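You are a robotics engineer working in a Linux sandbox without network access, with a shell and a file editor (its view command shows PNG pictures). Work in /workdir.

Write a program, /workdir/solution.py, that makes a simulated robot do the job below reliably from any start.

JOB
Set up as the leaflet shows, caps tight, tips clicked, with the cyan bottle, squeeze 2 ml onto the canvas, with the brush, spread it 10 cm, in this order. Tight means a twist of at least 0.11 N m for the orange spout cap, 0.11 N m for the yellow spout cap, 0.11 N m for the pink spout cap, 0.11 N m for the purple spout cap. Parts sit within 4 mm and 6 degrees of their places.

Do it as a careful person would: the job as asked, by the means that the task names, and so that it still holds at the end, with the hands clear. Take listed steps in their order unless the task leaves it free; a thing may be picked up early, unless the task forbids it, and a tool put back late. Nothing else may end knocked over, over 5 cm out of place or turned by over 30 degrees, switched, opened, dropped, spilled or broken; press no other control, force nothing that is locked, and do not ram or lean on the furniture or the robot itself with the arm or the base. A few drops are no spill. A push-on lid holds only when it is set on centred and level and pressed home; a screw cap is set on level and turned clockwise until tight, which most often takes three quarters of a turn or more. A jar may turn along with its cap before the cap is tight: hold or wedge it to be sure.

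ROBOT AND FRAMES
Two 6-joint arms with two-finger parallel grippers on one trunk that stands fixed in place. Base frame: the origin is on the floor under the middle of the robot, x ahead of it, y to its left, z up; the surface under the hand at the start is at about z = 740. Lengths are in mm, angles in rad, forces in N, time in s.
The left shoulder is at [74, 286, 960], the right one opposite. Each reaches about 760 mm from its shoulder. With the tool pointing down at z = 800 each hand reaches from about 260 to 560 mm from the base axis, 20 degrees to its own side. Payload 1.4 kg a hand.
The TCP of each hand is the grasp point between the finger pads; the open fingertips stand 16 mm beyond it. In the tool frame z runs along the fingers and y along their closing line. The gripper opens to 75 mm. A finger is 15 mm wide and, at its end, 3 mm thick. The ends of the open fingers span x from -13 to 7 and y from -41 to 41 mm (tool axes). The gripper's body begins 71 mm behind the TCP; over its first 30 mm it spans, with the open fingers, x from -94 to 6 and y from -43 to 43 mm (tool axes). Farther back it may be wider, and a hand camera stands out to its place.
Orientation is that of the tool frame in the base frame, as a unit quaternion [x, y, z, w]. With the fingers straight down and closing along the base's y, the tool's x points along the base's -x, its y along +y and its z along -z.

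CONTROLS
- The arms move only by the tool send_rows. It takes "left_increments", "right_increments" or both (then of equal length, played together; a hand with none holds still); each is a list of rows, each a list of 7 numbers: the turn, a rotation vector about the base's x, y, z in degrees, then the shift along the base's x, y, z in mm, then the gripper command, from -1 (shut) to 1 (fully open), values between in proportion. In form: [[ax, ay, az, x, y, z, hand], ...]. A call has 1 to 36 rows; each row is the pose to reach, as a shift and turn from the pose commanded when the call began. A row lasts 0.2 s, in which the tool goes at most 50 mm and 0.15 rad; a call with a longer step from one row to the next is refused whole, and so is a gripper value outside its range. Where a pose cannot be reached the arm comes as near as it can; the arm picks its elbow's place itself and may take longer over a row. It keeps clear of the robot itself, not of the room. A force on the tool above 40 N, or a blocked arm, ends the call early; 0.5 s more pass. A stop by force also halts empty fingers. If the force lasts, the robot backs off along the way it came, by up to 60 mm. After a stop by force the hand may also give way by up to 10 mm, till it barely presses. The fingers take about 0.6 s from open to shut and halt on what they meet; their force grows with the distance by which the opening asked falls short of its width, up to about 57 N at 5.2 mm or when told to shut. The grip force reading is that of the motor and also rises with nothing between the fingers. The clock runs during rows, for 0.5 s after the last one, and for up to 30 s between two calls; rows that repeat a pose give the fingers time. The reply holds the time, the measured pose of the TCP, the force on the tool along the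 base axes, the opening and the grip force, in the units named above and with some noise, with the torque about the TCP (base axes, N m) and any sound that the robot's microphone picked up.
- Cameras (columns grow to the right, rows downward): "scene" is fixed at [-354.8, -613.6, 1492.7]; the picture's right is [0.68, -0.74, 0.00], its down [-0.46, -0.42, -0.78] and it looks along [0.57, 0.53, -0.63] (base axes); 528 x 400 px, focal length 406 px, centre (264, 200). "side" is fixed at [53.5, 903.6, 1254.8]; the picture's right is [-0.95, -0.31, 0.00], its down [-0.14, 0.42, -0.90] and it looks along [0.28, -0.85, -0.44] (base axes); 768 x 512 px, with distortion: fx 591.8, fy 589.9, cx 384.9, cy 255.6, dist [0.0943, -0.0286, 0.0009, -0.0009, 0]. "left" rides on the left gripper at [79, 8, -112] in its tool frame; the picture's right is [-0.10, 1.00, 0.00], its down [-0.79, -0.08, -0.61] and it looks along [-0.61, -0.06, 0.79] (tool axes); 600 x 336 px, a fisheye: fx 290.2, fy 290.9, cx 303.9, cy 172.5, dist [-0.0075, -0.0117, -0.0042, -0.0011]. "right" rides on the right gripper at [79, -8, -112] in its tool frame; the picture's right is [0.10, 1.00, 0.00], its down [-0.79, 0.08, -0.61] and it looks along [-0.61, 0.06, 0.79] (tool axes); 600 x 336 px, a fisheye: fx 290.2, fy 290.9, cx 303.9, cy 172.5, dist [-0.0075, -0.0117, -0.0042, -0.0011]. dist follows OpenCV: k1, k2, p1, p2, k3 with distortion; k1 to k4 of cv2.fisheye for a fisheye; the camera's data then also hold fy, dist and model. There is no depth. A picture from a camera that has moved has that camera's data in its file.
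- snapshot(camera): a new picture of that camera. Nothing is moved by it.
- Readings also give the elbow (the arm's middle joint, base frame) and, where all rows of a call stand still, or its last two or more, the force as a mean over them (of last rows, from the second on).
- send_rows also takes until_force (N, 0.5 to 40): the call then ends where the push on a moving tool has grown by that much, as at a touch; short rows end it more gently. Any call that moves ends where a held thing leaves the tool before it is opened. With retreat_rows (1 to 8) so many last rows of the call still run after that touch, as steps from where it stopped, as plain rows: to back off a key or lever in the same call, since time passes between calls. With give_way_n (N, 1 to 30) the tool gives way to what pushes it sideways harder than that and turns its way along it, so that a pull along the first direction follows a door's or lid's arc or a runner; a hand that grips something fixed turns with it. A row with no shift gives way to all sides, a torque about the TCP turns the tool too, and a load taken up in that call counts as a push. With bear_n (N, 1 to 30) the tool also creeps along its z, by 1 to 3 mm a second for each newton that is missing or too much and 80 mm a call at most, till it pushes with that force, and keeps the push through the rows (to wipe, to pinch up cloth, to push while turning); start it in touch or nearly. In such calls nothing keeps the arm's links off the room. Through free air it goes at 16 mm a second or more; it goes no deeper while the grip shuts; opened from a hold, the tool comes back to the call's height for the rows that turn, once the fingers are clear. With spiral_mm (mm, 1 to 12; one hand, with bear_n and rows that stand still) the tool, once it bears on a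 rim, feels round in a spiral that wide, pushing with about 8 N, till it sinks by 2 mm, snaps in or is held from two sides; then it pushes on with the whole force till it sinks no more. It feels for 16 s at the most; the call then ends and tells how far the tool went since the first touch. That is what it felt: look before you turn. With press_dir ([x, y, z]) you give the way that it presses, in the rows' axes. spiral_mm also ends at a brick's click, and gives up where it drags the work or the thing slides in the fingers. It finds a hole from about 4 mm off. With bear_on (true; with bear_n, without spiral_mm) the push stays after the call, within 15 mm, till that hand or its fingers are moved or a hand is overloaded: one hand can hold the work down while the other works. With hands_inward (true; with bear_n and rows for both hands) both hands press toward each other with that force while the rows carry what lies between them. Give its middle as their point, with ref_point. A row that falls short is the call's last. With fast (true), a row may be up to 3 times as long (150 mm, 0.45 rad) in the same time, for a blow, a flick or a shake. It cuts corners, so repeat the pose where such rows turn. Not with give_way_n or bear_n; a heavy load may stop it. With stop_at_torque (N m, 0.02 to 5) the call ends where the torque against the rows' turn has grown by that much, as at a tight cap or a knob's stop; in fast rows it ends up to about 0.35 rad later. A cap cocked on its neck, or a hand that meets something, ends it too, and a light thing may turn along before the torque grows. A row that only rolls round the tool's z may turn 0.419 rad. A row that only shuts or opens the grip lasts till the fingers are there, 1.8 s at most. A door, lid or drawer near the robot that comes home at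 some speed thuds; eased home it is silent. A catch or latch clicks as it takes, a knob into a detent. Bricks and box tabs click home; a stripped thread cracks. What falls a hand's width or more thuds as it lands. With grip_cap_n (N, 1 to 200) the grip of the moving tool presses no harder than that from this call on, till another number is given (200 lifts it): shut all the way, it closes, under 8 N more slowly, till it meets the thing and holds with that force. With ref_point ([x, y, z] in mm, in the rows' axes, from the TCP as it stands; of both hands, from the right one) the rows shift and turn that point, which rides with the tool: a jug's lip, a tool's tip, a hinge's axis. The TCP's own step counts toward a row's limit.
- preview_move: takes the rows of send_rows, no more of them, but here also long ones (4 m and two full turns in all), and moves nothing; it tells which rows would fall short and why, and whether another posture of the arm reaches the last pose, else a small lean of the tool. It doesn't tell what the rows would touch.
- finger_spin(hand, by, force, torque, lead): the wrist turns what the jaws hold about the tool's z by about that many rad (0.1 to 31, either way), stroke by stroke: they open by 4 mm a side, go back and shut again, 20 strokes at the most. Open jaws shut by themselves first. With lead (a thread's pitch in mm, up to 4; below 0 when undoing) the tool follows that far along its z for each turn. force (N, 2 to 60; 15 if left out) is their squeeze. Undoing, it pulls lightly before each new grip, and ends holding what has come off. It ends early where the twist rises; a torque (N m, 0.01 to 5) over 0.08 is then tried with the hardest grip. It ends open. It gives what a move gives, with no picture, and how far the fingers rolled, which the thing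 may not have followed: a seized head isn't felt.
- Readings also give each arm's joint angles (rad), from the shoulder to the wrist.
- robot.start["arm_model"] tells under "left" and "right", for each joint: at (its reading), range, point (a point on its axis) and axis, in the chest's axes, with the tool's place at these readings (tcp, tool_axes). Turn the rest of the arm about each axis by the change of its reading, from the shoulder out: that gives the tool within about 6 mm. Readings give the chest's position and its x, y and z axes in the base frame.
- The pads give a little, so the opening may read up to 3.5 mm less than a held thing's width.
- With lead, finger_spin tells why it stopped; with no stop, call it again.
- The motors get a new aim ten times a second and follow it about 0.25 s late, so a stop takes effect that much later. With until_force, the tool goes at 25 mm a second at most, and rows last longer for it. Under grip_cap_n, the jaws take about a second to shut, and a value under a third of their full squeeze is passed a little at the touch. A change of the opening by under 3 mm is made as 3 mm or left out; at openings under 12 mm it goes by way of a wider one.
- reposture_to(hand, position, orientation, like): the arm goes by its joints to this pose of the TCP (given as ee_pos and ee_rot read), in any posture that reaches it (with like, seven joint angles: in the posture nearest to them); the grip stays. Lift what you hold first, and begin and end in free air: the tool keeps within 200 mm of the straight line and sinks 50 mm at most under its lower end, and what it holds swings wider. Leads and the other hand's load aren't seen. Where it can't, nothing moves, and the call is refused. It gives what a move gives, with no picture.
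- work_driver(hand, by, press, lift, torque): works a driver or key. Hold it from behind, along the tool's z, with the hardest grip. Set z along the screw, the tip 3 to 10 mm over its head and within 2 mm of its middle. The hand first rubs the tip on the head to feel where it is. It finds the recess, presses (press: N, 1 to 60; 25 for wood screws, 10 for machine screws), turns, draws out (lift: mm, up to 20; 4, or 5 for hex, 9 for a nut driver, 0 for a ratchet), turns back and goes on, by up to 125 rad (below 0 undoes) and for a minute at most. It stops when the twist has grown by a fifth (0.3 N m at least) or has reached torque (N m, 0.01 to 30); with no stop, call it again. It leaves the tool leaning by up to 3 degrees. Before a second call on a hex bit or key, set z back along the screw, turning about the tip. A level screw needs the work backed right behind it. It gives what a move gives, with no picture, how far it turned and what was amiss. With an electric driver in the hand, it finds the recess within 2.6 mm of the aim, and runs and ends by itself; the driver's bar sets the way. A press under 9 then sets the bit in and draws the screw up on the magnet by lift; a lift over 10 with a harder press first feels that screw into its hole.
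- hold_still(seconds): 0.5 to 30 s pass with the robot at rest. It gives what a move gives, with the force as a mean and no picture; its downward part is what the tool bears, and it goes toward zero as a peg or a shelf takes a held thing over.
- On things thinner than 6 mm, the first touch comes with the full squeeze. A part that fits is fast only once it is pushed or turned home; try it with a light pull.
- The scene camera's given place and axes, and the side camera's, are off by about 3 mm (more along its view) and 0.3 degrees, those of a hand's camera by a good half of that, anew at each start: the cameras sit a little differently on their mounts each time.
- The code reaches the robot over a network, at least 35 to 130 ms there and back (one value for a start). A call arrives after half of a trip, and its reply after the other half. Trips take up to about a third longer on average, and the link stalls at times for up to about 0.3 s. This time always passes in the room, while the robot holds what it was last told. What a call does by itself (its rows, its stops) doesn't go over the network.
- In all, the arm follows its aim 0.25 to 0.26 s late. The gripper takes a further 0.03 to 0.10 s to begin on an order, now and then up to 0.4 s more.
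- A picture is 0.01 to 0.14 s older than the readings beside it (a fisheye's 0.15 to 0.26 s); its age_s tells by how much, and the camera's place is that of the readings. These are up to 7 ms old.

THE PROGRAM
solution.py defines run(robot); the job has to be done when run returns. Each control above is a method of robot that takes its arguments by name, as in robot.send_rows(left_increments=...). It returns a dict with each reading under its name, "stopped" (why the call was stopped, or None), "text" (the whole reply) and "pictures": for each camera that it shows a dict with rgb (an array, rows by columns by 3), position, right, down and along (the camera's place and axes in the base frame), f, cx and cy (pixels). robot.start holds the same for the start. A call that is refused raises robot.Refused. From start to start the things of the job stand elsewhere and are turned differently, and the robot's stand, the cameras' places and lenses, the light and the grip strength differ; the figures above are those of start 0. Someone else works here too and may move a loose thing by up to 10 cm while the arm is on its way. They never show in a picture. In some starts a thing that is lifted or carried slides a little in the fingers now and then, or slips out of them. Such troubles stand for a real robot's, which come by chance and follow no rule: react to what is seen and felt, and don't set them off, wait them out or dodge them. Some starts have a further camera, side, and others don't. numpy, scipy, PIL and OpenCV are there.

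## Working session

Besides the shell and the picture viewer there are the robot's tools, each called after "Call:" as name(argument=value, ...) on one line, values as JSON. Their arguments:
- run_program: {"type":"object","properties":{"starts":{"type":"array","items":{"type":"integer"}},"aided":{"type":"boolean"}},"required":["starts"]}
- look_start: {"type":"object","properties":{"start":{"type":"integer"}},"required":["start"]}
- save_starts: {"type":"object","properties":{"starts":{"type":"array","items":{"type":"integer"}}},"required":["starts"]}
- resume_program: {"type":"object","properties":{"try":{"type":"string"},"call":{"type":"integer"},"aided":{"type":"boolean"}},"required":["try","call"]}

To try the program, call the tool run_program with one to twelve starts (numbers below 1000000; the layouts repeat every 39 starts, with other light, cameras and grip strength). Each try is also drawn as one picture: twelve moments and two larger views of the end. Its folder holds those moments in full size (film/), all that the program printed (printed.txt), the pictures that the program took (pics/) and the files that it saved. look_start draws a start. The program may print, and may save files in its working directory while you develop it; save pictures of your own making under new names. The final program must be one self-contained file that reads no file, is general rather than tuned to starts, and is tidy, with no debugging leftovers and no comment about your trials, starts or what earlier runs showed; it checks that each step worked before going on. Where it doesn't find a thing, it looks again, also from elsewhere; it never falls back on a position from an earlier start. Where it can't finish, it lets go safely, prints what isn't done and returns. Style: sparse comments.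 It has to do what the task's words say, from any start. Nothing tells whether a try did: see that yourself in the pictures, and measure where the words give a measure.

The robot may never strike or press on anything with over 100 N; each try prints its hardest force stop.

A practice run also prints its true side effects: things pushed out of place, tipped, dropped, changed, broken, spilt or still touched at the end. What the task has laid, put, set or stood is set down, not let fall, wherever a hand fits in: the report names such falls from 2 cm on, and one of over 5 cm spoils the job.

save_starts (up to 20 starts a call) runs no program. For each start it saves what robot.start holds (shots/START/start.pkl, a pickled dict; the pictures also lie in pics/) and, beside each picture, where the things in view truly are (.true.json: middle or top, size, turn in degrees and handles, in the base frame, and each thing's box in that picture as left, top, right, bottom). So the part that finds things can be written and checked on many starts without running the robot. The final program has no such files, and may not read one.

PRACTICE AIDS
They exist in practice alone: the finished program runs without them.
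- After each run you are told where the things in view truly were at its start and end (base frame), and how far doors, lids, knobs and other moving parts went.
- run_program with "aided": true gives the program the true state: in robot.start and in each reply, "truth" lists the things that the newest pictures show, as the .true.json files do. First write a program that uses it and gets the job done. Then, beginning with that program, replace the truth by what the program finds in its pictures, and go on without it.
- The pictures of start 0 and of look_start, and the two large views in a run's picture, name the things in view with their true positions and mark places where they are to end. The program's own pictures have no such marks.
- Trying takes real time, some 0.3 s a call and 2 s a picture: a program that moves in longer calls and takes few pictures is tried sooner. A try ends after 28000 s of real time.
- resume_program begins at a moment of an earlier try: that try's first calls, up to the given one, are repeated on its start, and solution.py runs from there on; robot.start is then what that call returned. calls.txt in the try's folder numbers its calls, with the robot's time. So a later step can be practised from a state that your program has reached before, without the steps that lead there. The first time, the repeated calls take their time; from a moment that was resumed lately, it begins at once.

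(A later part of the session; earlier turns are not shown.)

View /tmp/a.png

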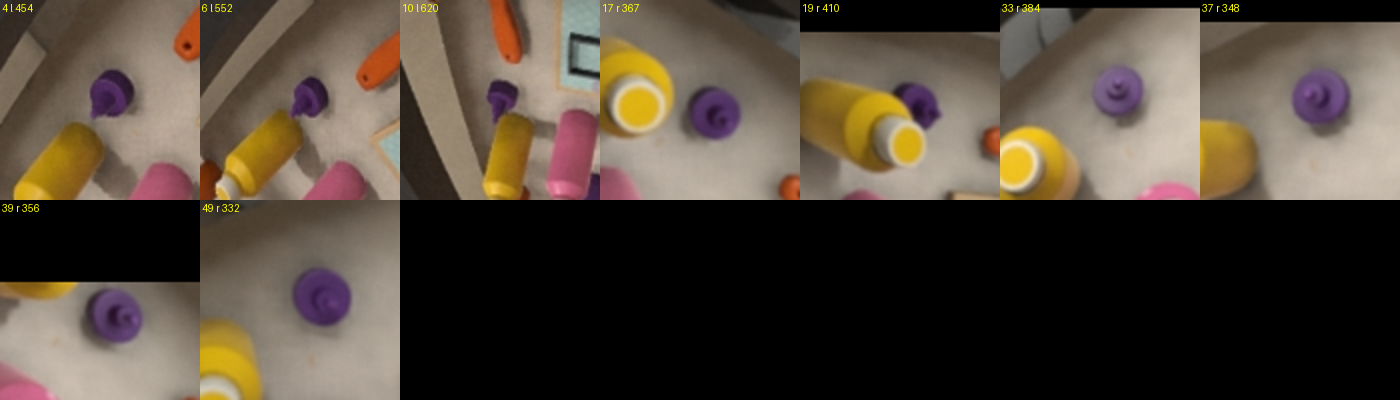

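```bash
cd /workdir/w; wc -l src/*; cat build.py; cat ed.py; cat y5.py; cat src/a_base.py src/b_view.py
```

```text
   256 src/a_base.py
   254 src/b_view.py
   314 src/c_things.py
   175 src/d_arm.py
   398 src/e_world.py
   368 src/f_hands.py
   235 src/g_job.py
   176 src/h_paint.py
  2176 total
import sys,glob,re
src=''.join(open(f).read() for f in sorted(glob.glob('/workdir/w/src/*.py')))
if len(sys.argv)>1 and sys.argv[1]=='final':
    src=''.join(l for l in src.splitlines(True) if not l.rstrip().endswith('# dev'))
else:
    src+=open('/workdir/w/devhooks.py').read()+''.join('\n\n'+open(f).read() for f in sys.argv[1:])
compile(src,'solution.py','exec')
open('/workdir/solution.py','w').write(src); print(len(src.splitlines()),'lines')
def edit(p,*pairs):
    p='/workdir/w/src/'+p if '/' not in p else p
    s=open(p).read()
    for pair in pairs:
        if len(pair)==2:
            a,b=pair; assert a in s,(p,a); s=s.replace(a,b)
        else:
            a,e,b=pair; i=s.index(a); j=s.index(e,i) if e else len(s); s=s[:i]+b+s[j:]
    open(p,'w').write(s)
def dose_test(w, arm):
    cyan = w.cyan
    spots = grid((-28, 22), (-90, -30, 30, 90), [17.6])
    wanted = [(50, 0.0), (30, 0.0), (15, 0.0), (30, 0.75), (50, 0.6), (0, 0.0), (40, 0.0), (60, 0.0)]
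    free = list(range(len(spots)))
    for dip, closing in wanted:
        best = (np.inf,)
        for i in free:
            place = apply(w.canvas.pose, spots[i])[0]
            azimuth, spin = grid(np.arange(0, 360, 15), np.arange(0, 360, 10)).T * DEG
            poses = shift(*place + (0, 0, 32 + 0.5 * max(30 - dip, 0))) @ turn("z", azimuth) @ turn("y", np.pi / 2 + dip * DEG) @ turn("z", spin) @ NOZZLE
            tools = poses @ inverse(cyan.local)
            cost = w.rate_way(arm, np.array([tools, poses @ DRAWN_BACK @ inverse(cyan.local)]), 45, (cyan,), True) + 200 * (np.abs(tools[:, 2, 1]) - closing) ** 2
            if cost.min() < best[0]: best = cost.min(), i, poses[cost.argmin()]
        if best[0] > 25:
            DEV.note("DOSETEST none", dip, closing, best[0]); continue
        _, i, pose = best; free.remove(i); place = apply(w.canvas.pose, spots[i])[0]
        try:
            w.travel(arm, arm.motors(pose @ inverse(cyan.local)))
            w.watch(arm, place, (w.canvas,), False, 22.0)
            for _ in range(2):
                arm.glide(pose @ inverse(cyan.local)); w.pulse(arm, 12.0); arm.glide(pose @ DRAWN_BACK @ inverse(cyan.local))
                cells = paint_patch(w.look(w.other(arm)), w.canvas.pose @ shift(*spots[i][:2], 17.6), (28, 29), np.zeros(3), [cyan, arm.fingers()])
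                DEV.note("DOSETEST dip", dip, "closing", (pose @ inverse(cyan.local))[2, 1], "volume", volume_of(cells), cells.mean(0) if len(cells) else "", "az", np.arctan2(pose[1, 2], pose[0, 2]) / DEG)
        except Failed as e:
            DEV.note("TROUBLE", e)
    w.put_away(arm)
    raise StopIteration


DEV.dose_test = lambda *a: None


def run(robot):
    w = Painter(Counting(robot)); w.survey(); DEV.save(w, "survey")
    if start_number() in DOSERS: DEV.dose_test = dose_test
    for name, *step in w.steps():
        DEV.note("STEP", name)
        if start_number() in DOSERS and name == "spreading it": continue
        try:
            w.insist(*step)
        except Failed as e:
            DEV.note("GAVE UP", name, e); print("GAVE UP", name, e)
            if any(a.held for a in w.arms): break
        except StopIteration:
            pass
        except Exception:
            import traceback; DEV.note("CRASH", traceback.format_exc()); print("CRASH", name)
            try: w.recover()
            except Exception: break
        DEV.save(w, name.replace(" ", "_"))
    w.withdraw(); DEV.save(w, "end")
    print(f"volume {w.volume:.2f} reach {w.reach:.0f}")


DOSERS = (13, 14, 16)
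"""Sets up the pour kit as its leaflet shows, squeezes cyan paint onto the canvas and brushes it out.

Lengths are in mm and angles in rad; poses are 4 x 4 matrices in the robot's base frame.
"""
import contextlib
import copy

import cv2
import numpy as np
from scipy import ndimage
from scipy.linalg import block_diag
from scipy.spatial import ConvexHull
from scipy.spatial.distance import cdist
from scipy.spatial.transform import Rotation

cv2.setNumThreads(1)
DEG = np.pi / 180

# The kit. Places on the tray are given from the middle of its four frames, x toward the rack.
TABLE = 740.0
MAT = TABLE + 13.7
RACK_TOP = MAT + 23.6
FRAMES = [(42.0, -105.0), (42.0, 105.0), (-42.0, -105.0), (-42.0, 105.0)]
HOLES = [(129.8, y) for y in (136.0, 68.0, 0.0, -68.0, -136.0)]
COLOURS = ["orange", "yellow", "pink", "purple"]


class Failed(Exception):
    """A step did not work; the message says how."""


# ---------------------------------------------------------------- geometry

def shift(x, y=0.0, z=0.0):
    x, y, z = np.broadcast_arrays(x, y, z)
    pose = np.tile(np.eye(4), x.shape + (1, 1))
    pose[..., 0, 3], pose[..., 1, 3], pose[..., 2, 3] = x, y, z
    return pose


def turn(axis, angle):
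    i, j = {"x": (1, 2), "y": (2, 0), "z": (0, 1)}[axis]
    pose = np.tile(np.eye(4), np.shape(angle) + (1, 1))
    pose[..., i, i] = pose[..., j, j] = np.cos(angle)
    pose[..., j, i], pose[..., i, j] = np.sin(angle), -np.sin(angle)
    return pose


def rigid(position, rotation):
    pose = shift(*np.moveaxis(np.asarray(position, float) + 0 * rotation[..., 0], -1, 0))
    pose[..., :3, :3] = rotation
    return pose


def inverse(pose):
    back = np.swapaxes(pose[..., :3, :3], -1, -2)
    return rigid(-(back @ pose[..., :3, 3:])[..., 0], back)


def apply(pose, points):
    return np.atleast_2d(points) @ np.swapaxes(pose[..., :3, :3], -1, -2) + pose[..., None, :3, 3]


def nudged(pose, step):
    """Shifts a pose by step[:3] and turns it about its own origin by step[3:], both in the outer axes."""
    step = np.asarray(step, float)
    spin = Rotation.from_rotvec(step[..., 3:].reshape(-1, 3)).as_matrix().reshape(step.shape[:-1] + (3, 3))
    return rigid(pose[..., :3, 3] + step[..., :3], spin @ pose[..., :3, :3])


def difference(a, b):
    """The step that takes pose b to pose a."""
    spin = a[..., :3, :3] @ np.swapaxes(b[..., :3, :3], -1, -2)
    vector = Rotation.from_matrix(spin.reshape(-1, 3, 3)).as_rotvec().reshape(spin.shape[:-1])
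    return np.concatenate([a[..., :3, 3] - b[..., :3, 3], vector], -1)


def lever(offset):
    """Takes a step of a body at one point to its step at another, that far off."""
    matrix = np.eye(6)
    matrix[:3, 3:] = np.cross(offset, np.eye(3))
    return matrix


def swung(pose, pivot, spin):
    """Turns a pose about a point by a rotation vector."""
    centre = shift(*np.moveaxis(np.asarray(pivot, float), -1, 0))
    return nudged(centre, np.concatenate([0 * spin, spin], -1)) @ inverse(centre) @ pose


def norm(vector):
    return np.linalg.norm(vector, axis=-1)


def wrap(angle, period=2 * np.pi):
    return (angle + period / 2) % period - period / 2


def heading(pose):
    return np.arctan2(pose[..., 1, 0], pose[..., 0, 0])


def lean(pose):
    return np.arccos(np.clip(pose[..., 2, 2], -1, 1))


def spread(shifts, turns):
    """A covariance for a pose step."""
    return np.diag(np.r_[np.broadcast_to(shifts, 3), np.broadcast_to(turns, 3) * DEG] ** 2)


def grid(*axes):
    return np.stack([a.ravel() for a in np.meshgrid(*axes, indexing="ij")], -1).astype(float)


def hand_pose(position, azimuth, tilt):
    """The fingers close level and point toward the azimuth, tilted up from straight down."""
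    position = np.moveaxis(np.asarray(position, float), -1, 0)
    return shift(*position) @ turn("z", azimuth) @ turn("y", np.pi - np.asarray(tilt))


# ---------------------------------------------------------------- the arms' geometry and its errors

JOINT_LOW = np.array([-1.4, -1.45, 0.5, -1.5, -1.48, -2.02])
JOINT_HIGH = np.array([1.4, 1.98, 2.98, 1.5, 1.48, 2.02])
FLANGE = turn("y", np.pi / 2) @ shift(44.0, 0.0, 166.3)
UPPER_ARM, FOREARM, FOREARM_BEND = 264.0, np.hypot(245.0, 60.0), np.arctan2(60.0, 245.0)
FEET = {"left": shift(60.0, 300.0, 960.0), "right": shift(60.0, -300.0, 960.0)}
MOUNTS = {"left": rigid((78.8, 7.8, -111.9), Rotation.from_quat((-0.21724, -0.23975, 0.70098, 0.63558)).as_matrix()),
          "right": rigid((78.8, -7.8, -113.6), Rotation.from_quat((-0.23938, -0.21736, 0.6357, 0.70095)).as_matrix())}


def links(q):
    """Frames of shoulder, elbow, wrist pitch, wrist yaw and tool, from the arm's foot."""
    shoulder = turn("z", q[..., 0]) @ shift(20.0)
    elbow = shoulder @ turn("y", q[..., 1]) @ shift(0.0, 0.0, UPPER_ARM)
    pitch = elbow @ turn("y", q[..., 2] - np.pi / 2) @ shift(245.0, 0.0, 60.0)
    yaw = pitch @ turn("y", q[..., 3]) @ shift(74.0)
    return shoulder, elbow, pitch, yaw, yaw @ turn("z", q[..., 4]) @ turn("x", q[..., 5]) @ FLANGE


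def solve_joints(pose):
    """Joint angles for a tool pose given from the arm's foot; an arm that is too short comes out stretched."""
    wrist = pose @ inverse(FLANGE)
    x, y, z = np.moveaxis(wrist[..., :3, 3], -1, 0)
    azimuth = np.arctan2(y, x)
    m = turn("z", -azimuth) @ wrist
    pitch = np.arctan2(-m[..., 2, 0], m[..., 0, 0])
    out, up = np.hypot(x, y) - 20.0 - 74.0 * np.cos(pitch), z + 74.0 * np.sin(pitch)
    bend = np.arccos(np.clip((out ** 2 + up ** 2 - UPPER_ARM ** 2 - FOREARM ** 2) / (2 * UPPER_ARM * FOREARM), -1, 1))
    shoulder = np.arctan2(out, up) - np.arctan2(FOREARM * np.sin(bend), UPPER_ARM + FOREARM * np.cos(bend))
    elbow = bend + FOREARM_BEND
    return np.stack([azimuth, shoulder, elbow, wrap(pitch + np.pi / 2 - shoulder - elbow),
                     np.arcsin(np.clip(m[..., 1, 0], -1, 1)), np.arctan2(-m[..., 1, 2], m[..., 1, 1])], -1)


def joint_room(q):
    """How far the joints are from their stops; a nearly straight elbow counts by the tilt of the hand it allows."""
    stretch = (511.6 - 516.0 * np.cos((q[..., 2] - FOREARM_BEND) / 2)) / 240
    return np.minimum(np.minimum(q - JOINT_LOW, JOINT_HIGH - q).min(-1), stretch)


def gravity_load(q):
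    """Rough torque of the arm's own weight on each joint, in N m."""
    shoulder, elbow, pitch, yaw, tool = links(q)
    at = [frame[..., :3, 3] for frame in (shoulder, elbow, pitch, yaw)]
    hand = (tool @ shift(-39.0, 0.0, -86.0))[..., :3, 3]
    masses = [(1.4, (at[0] + at[1]) / 2), (1.0, (at[1] + at[2]) / 2), (0.9, at[3]), (0.7, hand)]
    axes = [shoulder[..., :3, 1]] * 3 + [yaw[..., :3, 2], tool[..., :3, 2]]
    load = [np.zeros(q.shape[:-1])]
    for k, axis in enumerate(axes):
        j = min(k, 3)
        moment = sum(mass * (place - at[j]) for mass, place in masses[j:])
        load.append(9.81e-3 * (moment[..., 0] * axis[..., 1] - moment[..., 1] * axis[..., 0]))
    return np.stack(load, -1)


class Calibration:
    """A Kalman filter for where the hands and the tray truly are, fed by pictures of the tray.

    Each arm has its joints' offsets, sag under load and play, a step of its foot and a step of its camera.
    The tray's place and heading come last.
    """
    UNITS = np.r_[np.full(18, DEG), np.tile(np.repeat((1, DEG), 3), 2)]
    GUESS = UNITS * np.ravel([(0, 0.13, 0.43, 0, 0, 0), (0, 0.04, 0, 0.25, 0.7, 0), (0.11, 0.02, 0, 0, 0.03, 0),
                              (0, 0, -2, 0.08, -0.83, 0), (0, 0, 0, -0.08, -0.11, 0)])
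    DOUBT = UNITS * np.ravel([(1, 0.6, 0.7, 2.5, 2, 3), (0.001, 0.015, 0.02, 0.06, 0.3, 0.05), np.full(6, 0.015),
                              (8, 8, 2.5, 0.2, 0.45, 0.001), (1.2, 1, 1.8, 0.15, 0.15, 0.3)])
    BACKLASH = np.array([0, 0, 0, 0.12, 0.04, 0]) * DEG
    JITTER = np.array([0.05, 0.035, 0.04, 0.05, 0.05, 0.06]) * DEG
    SCALE = np.r_[DOUBT, DOUBT, 70.0, 90.0, 3 * DEG]

    def __init__(self):
        self.x = np.r_[self.GUESS, self.GUESS, 450.0, 50.0, 0.0]
        self.covariance = np.diag(self.SCALE ** 2)

    def part(self, side, x=None):
        x = self.x if x is None else x
        return x[..., :30] if side == "left" else x[..., 30:60]

    def tray(self, x=None):
        x = self.x if x is None else x
        return shift(x[..., -3], x[..., -2]) @ turn("z", x[..., -1])

    def mount(self, side, x=None):
        return nudged(MOUNTS[side], self.part(side, x)[..., 24:])

    def foot(self, side, x=None):
        return nudged(FEET[side], self.part(side, x)[..., 18:24])

    def joint_error(self, side, q, drift, x=None):
        part, load = self.part(side, x), gravity_load(q)
        return part[..., :6] + part[..., 6:12] * load - part[..., 12:18] * drift + self.BACKLASH * np.tanh(load / 0.05)

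    def tool(self, side, q, drift=0.0, trim=0.0, x=None):
        return self.foot(side, x) @ links(q + self.joint_error(side, q, drift, x) + trim)[-1]

    def motors(self, side, pose, drift=0.0, trim=0.0):
        true = solve_joints(inverse(self.foot(side)) @ pose)
        return true - self.joint_error(side, true - self.part(side)[:6], drift) - trim

    def camera(self, side, q, drift, x):
        """The camera's pose against the tray at x, its derivatives by the state, and its jitter."""
        x = x + np.vstack([np.zeros(len(x)), np.diag(self.SCALE * 1e-4)])
        poses = self.tray() @ inverse(self.tray(x)) @ self.tool(side, q, drift, x=x) @ self.mount(side, x)
        slope = (difference(poses[1:], poses[0]) / (self.SCALE[:, None] * 1e-4)).T
        joints = self.part(side, slope)[:, :6]
        return poses[0], slope, joints @ np.diag(self.JITTER ** 2) @ joints.T + spread(0.25, 0.03)

    def expect(self, side, q, drift):
        pose, slope, jitter = self.camera(side, q, drift, self.x)
        return pose, slope @ self.covariance @ slope.T + jitter

    def loosen_tray(self, slide, twist):
        self.covariance[-3:, -3:] += np.diag([slide, slide, twist * DEG]) ** 2

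    def learn(self, side, q, drift, pose, information, pull):
        """Takes in a sighting: a cost with gradient `pull` and curvature `information` at a camera pose.

        Gives the camera's pose against the updated tray.
        """
        x = self.x
        for _ in range(3):
            expected, slope, jitter = self.camera(side, q, drift, x)
            soften = np.linalg.inv(np.eye(6) + information @ (slope @ self.covariance @ slope.T + jitter))
            gain = self.covariance @ slope.T @ soften
            x = self.x - gain @ (information @ (difference(expected, pose) + slope @ (self.x - x)) + pull)
        covariance = self.covariance - gain @ information @ slope @ self.covariance
        pose = self.tray(x) @ inverse(self.tray()) @ pose
        self.x, self.covariance = x, (covariance + covariance.T) / 2
        return pose

    def trim(self, side, q, drift, pose):
        """The joints' passing error that explains a measured camera pose."""
        expected, slope, jitter = self.camera(side, q, drift, self.x)
        return self.JITTER ** 2 * (self.part(side, slope)[:, :6].T @ np.linalg.solve(jitter, difference(pose, expected)))


# ---------------------------------------------------------------- pictures

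# Hue, its tolerance, and the least vividness.
PAINTS = {"orange": (21, 12, 0.43), "yellow": (49, 12, 0.43), "pink": (331, 22, 0.21), "purple": (268, 20, 0.28),
          "sky": (213, 9, 0.29), "teal": (213, 19, 0.17), "marble": (300, 0, 0)}
ALIKE = {"teal": "sky"}
PROBES = np.vstack([np.zeros(6), np.diag([0.01] * 3 + [1e-4] * 3)])


def finger_hulls(gap):
    """Convex pieces of the fingers and of their rail, in the tool frame."""
    tip = [(5.5, 0, 16.5), (5.5, 3, 16.5), (-6, 0, 14), (-6, 3, 14)]
    knee = [(5.5, 0, -11), (5.5, 7.5, -11), (-26, 0, -11), (-26, 5, -11)]
    root = [(5.5, 0, -69), (5.5, 26, -48), (5.5, 26, -69), (-48, 0, -46), (-60, 0, -69), (-60, 26, -69)]
    pieces = [(np.array(piece, float) + (0, gap / 2, 0)) * (1, side, 1)
              for piece in (tip + knee, knee + root) for side in (1, -1)]
    return pieces + [grid((-40, 6), (-44, 44), (-59, -100))]


class View:
    """One picture with its lens, its pose and a mask of the pixels that show the room."""

    def __init__(self, picture, pose=None, doubt=None):
        self.rgb = np.asarray(picture["rgb"])[..., :3]
        self.focal = np.array([picture["f"], picture.get("fy") or picture["f"]], float)
        self.centre = np.array([picture["cx"], picture["cy"]], float)
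        self.fisheye = picture.get("model") == "fisheye"
        self.dist = np.zeros(5) if picture.get("dist") is None else np.asarray(picture["dist"], float)
        self.pose = self.stated_pose(picture) if pose is None else pose
        self.doubt = spread(4.0, 0.4) if doubt is None else doubt
        self.clear = np.ones(self.rgb.shape[:2], np.uint8)
        if self.fisheye:
            self.clear = cv2.circle(self.clear * 0, tuple(map(int, self.centre)), int(1.03 * self.focal[0]), 1, -1)
        self.white = np.percentile(self.rgb[self.clear > 0], 75, axis=0).astype(np.float32) + 1
        self.cache = {}

    @staticmethod
    def stated_pose(picture):
        axes = np.array([picture["right"], picture["down"], picture["along"]], float).T
        return rigid(picture["position"], Rotation.from_matrix(axes).as_matrix())

    @property
    def eye(self):
        return self.pose[:3, 3]

    def project(self, points, pose=None):
        x, y, z = np.moveaxis(apply(inverse(self.pose if pose is None else pose), points), -1, 0)
        k = self.dist
        if self.fisheye:
            radius = np.hypot(x, y) + 1e-9
            angle = np.arctan2(radius, z)
            a2 = np.minimum(angle, 1.2) ** 2
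            scale = angle * (1 + a2 * (k[0] + a2 * (k[1] + a2 * (k[2] + a2 * k[3])))) / radius
            u, v = x * scale, y * scale
        else:
            u, v = x / np.maximum(z, 1.0), y / np.maximum(z, 1.0)
            r2 = np.minimum(u * u + v * v, 1.5)
            scale = 1 + r2 * (k[0] + r2 * (k[1] + r2 * k[4]))
            u, v = (u * scale + 2 * k[2] * u * v + k[3] * (r2 + 2 * u * u),
                    v * scale + 2 * k[3] * u * v + k[2] * (r2 + 2 * v * v))
        return np.stack([u, v], -1) * self.focal + self.centre

    def on_level(self, pixels, z):
        """Where the pixels' rays meet the level z."""
        flat = (np.asarray(pixels, float) - self.centre) / self.focal
        seen = norm(flat)[..., None] + 1e-9
        true, k = seen, self.dist
        for _ in range(6):
            t2 = np.minimum(true, 1.2) ** 2
            true = seen / (1 + t2 * (k[0] + t2 * (k[1] + t2 * (k[2] + t2 * k[3] if self.fisheye else k[4]))))
        angle = true if self.fisheye else np.arctan(true)
        rays = np.concatenate([flat / seen * np.sin(angle), np.cos(angle)], -1) @ self.pose[:3, :3].T
        reach = (z - self.eye[2]) / np.minimum(rays[..., 2:], -1e-3)
        return self.eye + rays * reach

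    @staticmethod
    def sample(image, pixels, smooth=True):
        flat = np.clip(pixels, -9e3, 9e3).astype(np.float32).reshape(-1, pixels.shape[-2], 2)
        values = cv2.remap(image, flat[..., 0], flat[..., 1], cv2.INTER_LINEAR if smooth else cv2.INTER_NEAREST)
        return values.reshape(pixels.shape[:-1] + image.shape[2:])

    def sees(self, points):
        return self.sample(self.clear, self.project(points), False) > 0

    def silhouette(self, hulls, grow=0, pose=None):
        mask = np.zeros_like(self.clear)
        for hull in hulls:
            pixels = np.clip(self.project(hull, pose), -2e3, 2e3)
            cv2.fillConvexPoly(mask, cv2.convexHull(np.round(pixels * 8).astype(np.int32)), 1, shift=3)
        return cv2.dilate(mask, np.ones((2 * grow + 1,) * 2, np.uint8)) if grow else mask

    def balance(self, points):
        """Takes the white balance from points on the bare table; tells whether enough of them were in view."""
        colours = self.sample(self.rgb, self.project(points), False)[self.sees(points)].astype(float)
        colours = colours[(colours.min(1) > 60) & (np.ptp(colours, axis=1) < 0.4 * colours.max(1)) & (colours[:, 0] > 0.95 * colours[:, 2])]
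        if len(colours) < 40:
            return False
        unclipped = colours[colours.max(1) < 248]
        logs = np.log(unclipped if len(unclipped) > 15 else colours)
        self.white = (np.exp(np.median(logs - logs[:, 1:2], 0)) * np.median(colours[:, 1])).astype(np.float32)
        self.cache = {}
        return True

    def layer(self, name):
        """Derived images: 'colour' (the table is 1), 'light', 'blue', 'hue', 'vivid', or where a paint shows."""
        if name not in self.cache:
            if name == "colour":
                value = cv2.GaussianBlur(self.rgb.astype(np.float32), (0, 0), 0.6) / self.white
            elif name == "light":
                value = self.layer("colour").mean(2)
            elif name == "blue":
                colour = self.layer("colour") + 0.06
                value = np.log(colour[..., 2] / colour[..., 0])
            elif name == "hue":
                value = cv2.cvtColor(self.layer("colour"), cv2.COLOR_RGB2HSV)[..., 0]
            elif name == "vivid":
                colour = self.layer("colour")
                value = np.ptp(colour, axis=2) / (colour.max(2) + 0.08)
            elif name == "marble":
                value = cv2.GaussianBlur(self.tint(name), (0, 0), 1.0) / (self.layer("light") + 0.3)
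                value = cv2.morphologyEx(np.clip((value - 0.01) / 0.025, 0, 1), cv2.MORPH_CLOSE, np.ones((7, 7), np.uint8))
            elif name == "hollow":
                light = self.layer("light") + 0.05
                shade = np.log(cv2.morphologyEx(light, cv2.MORPH_CLOSE, np.ones((81, 81), np.uint8)) / light)
                value = np.clip(shade / 0.7, 0, 1) * np.clip((0.2 - self.layer("vivid")) / 0.08, 0, 1)
            else:
                hue, width, vivid = PAINTS[name]
                near = np.clip((width - np.abs(wrap(self.layer("hue") - hue, 360))) / 6 + 0.5, 0, 1)
                value = near * np.clip((self.layer("vivid") - vivid) / 0.12 + 0.5, 0, 1)
            self.cache[name] = value.astype(np.float32)
        return self.cache[name]

    def tint(self, paint):
        """A linear measure of a paint, whose edges stay in place under blur."""
        if paint == "hollow":
            return -0.5 * self.layer("light")
        weights = np.cos((PAINTS[paint][0] - np.array([0, 120, 240])) * DEG) / 1.5
        return self.layer("colour") @ weights.astype(np.float32)

    def profiles(self, image, pixels, normals, reach):
        """Samples across edges at every half pixel; also tells which samples are clear."""
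        steps = np.arange(-reach, reach + 0.1, 0.5)
        line = pixels[:, None] + steps[:, None] * normals[:, None]
        return steps, self.sample(image, line), self.sample(self.clear, line, False) > 0


def peaks(score, steps):
    """The place and height of each row's maximum, and whether it is a true peak."""
    rows = np.arange(len(score))
    best = score[:, 1:-1].argmax(1) + 1
    a, b, c = score[rows, best - 1], score[rows, best], score[rows, best + 1]
    place = steps[best] + np.clip(0.25 * (a - c) / np.minimum(a - 2 * b + c, -1e-9), -0.5, 0.5)
    return place, b, (b >= a) & (b >= c)


def robust(residual, scale):
    return 1 / (1 + (residual / scale) ** 2)


# ---------------------------------------------------------------- the tray as a landmark

def tray_lines():
    """Points on the tray's lines, the way across each line, and its kind: frame, mat's edge, hole, rack's back."""
    rows = []
    for x, y in FRAMES:
        for side, along in grid((1, -1), np.linspace(-16, 16, 5)):
            rows += [(x + side * 25.2, y + along, MAT + 2.6, 1, 0, 0), (x + along, y + side * 25.2, MAT + 2.6, 0, 1, 0)]
    rows += [(-77.25, y, MAT, 1, 0, 1) for y in np.linspace(-150, 150, 24)]
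    rows += [(x, side * 165.7, MAT, 0, -side, 1) for x, side in grid(np.linspace(-65, 70, 12), (1, -1))]
    for x, y in HOLES:
        for angle in np.arange(20) * np.pi / 10:
            c, s = np.cos(angle), np.sin(angle)
            rows.append((x + 23.1 * c, y + 23.1 * s, RACK_TOP, c, s, 2))
    rows += [(167.3, y, RACK_TOP, 1, 0, 3) for y in np.linspace(-160, 160, 24)]
    rows += [(x, side * 175.55, RACK_TOP, 0, side, 3) for x, side in grid(np.linspace(103, 158, 6), (1, -1))]
    rows = np.array(rows)
    return rows[:, :3], np.c_[rows[:, 3:5], np.zeros(len(rows))], rows[:, 5].astype(int)


TRAY_POINTS, TRAY_ACROSS, TRAY_KINDS = tray_lines()
BARE_TABLE = np.vstack([grid(np.arange(-150, 280, 15), np.arange(-600, -200, 15), [TABLE]),
                        grid(np.arange(-170, 0, 15), np.arange(190, 480, 15), [TABLE]),
                        grid(np.arange(-180, -100, 15), np.arange(-200, 190, 15), [TABLE])])


def tray_match(view, tray, cameras, hidden):
    """How much the picture looks like the tray from each of the camera poses."""
    if "tray" not in view.cache:
        light, blue = view.layer("light"), view.layer("blue")
        dark = cv2.morphologyEx(light, cv2.MORPH_CLOSE, np.ones((25, 25), np.uint8)) - light
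        view.cache["tray"] = [cv2.GaussianBlur(image * view.clear * (1 - hidden), (0, 0), 1.5)
                              for image in (dark, np.clip(blue, -0.3, 0.25))]
    dark, blue = view.cache["tray"]
    terms = [(dark, TRAY_POINTS[TRAY_KINDS == 0][::3], 3.0), (dark, np.c_[HOLES, np.full(5, RACK_TOP)], 0.7),
             (blue, grid(np.linspace(-68, 68, 5), np.linspace(-155, 155, 9), [MAT]), 1.5),
             (blue, grid((101, 160), np.linspace(-165, 165, 14), [RACK_TOP]), -1.0)]
    return sum(weight * view.sample(image, view.project(apply(tray, points), cameras)).mean(-1)
               for image, points, weight in terms)


def search(score, covariance, count=800, rounds=8):
    """Cross-entropy search for the step with the best score."""
    rng = np.random.default_rng(0)
    mean, scale = np.zeros(len(covariance)), covariance * 2.0
    precision = np.linalg.inv(covariance)
    for _ in range(rounds):
        steps = rng.multivariate_normal(mean, scale, count)
        value = score(steps) - 0.004 * ((steps @ precision) * steps).sum(1)
        best = steps[np.argsort(-value)[:count // 8]]
        mean, scale = best.mean(0), 0.3 * scale + 0.7 * np.cov(best.T)
    return mean


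def tray_edges(view, pose, tray, reach, hidden):
    points, across = apply(tray, TRAY_POINTS), TRAY_ACROSS @ tray[:3, :3].T
    pixels = view.project(points, pose)
    along = view.project(points + np.cross(across, (0, 0, 1)), pose) - pixels
    normals = along[:, ::-1] * (1, -1) / (norm(along)[:, None] + 1e-9)
    width = (normals * (view.project(points + across, pose) - pixels)).sum(1)
    normals *= np.sign(width)[:, None]
    steps, light, clear = view.profiles(view.layer("light"), pixels, normals, reach + 3)
    blue = view.profiles(view.layer("blue"), pixels, normals, reach + 3)[1]
    ridge = np.clip(6 * np.abs(width), 3.0, 8.0).mean()
    kinds = TRAY_KINDS[:, None]
    score = np.select([kinds == 0, kinds == 2], [ndimage.gaussian_filter1d(light, ridge, order=2) * ridge ** 2,
                                                 ndimage.gaussian_filter1d(light, 1.5, order=1) * 2],
                      ndimage.gaussian_filter1d(blue, 1.5, order=1) * 2)
    offset, height, good = peaks(score[:, 5:-5], steps[5:-5])
    offset -= np.array([0.0, 0.31, -0.22, -0.22])[TRAY_KINDS]
    visible = clear.all(1) & (np.abs(width) > 0.15)
    if hidden is not None:
        visible &= view.sample(hidden, pixels, False) == 0
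    good &= visible & (height > 0.025)
    return points[good], (pixels + offset[:, None] * normals)[good], normals[good], visible.sum()


def fit_camera(view, tray, start=None, hidden=None, reaches=(5, 3, 2)):
    """Refines a view's pose on the tray's lines. Gives pose, information, pull and the share of lines that fit."""
    pose = view.pose if start is None else start
    precision = np.linalg.inv(view.doubt)
    for reach in reaches:
        points, pixels, normals, visible = tray_edges(view, pose, tray, reach, hidden)
        if visible < 30:
            return None
        for _ in range(3):
            residuals = ((view.project(points, nudged(pose, PROBES)) - pixels) * normals).sum(-1)
            residual, slope = residuals[0], (residuals[1:] - residuals[0]).T / PROBES.sum(0)
            weight = robust(residual, 0.22 * reach) / 0.7 ** 2
            information, pull = slope.T @ (slope * weight[:, None]), slope.T @ (weight * residual)
            step = -np.linalg.solve(information + precision, pull + precision @ difference(pose, view.pose))
            pose, pull = nudged(pose, step), pull + information @ step
    return pose, information, pull, (np.abs(residual) < 0.6).sum() / visible
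```

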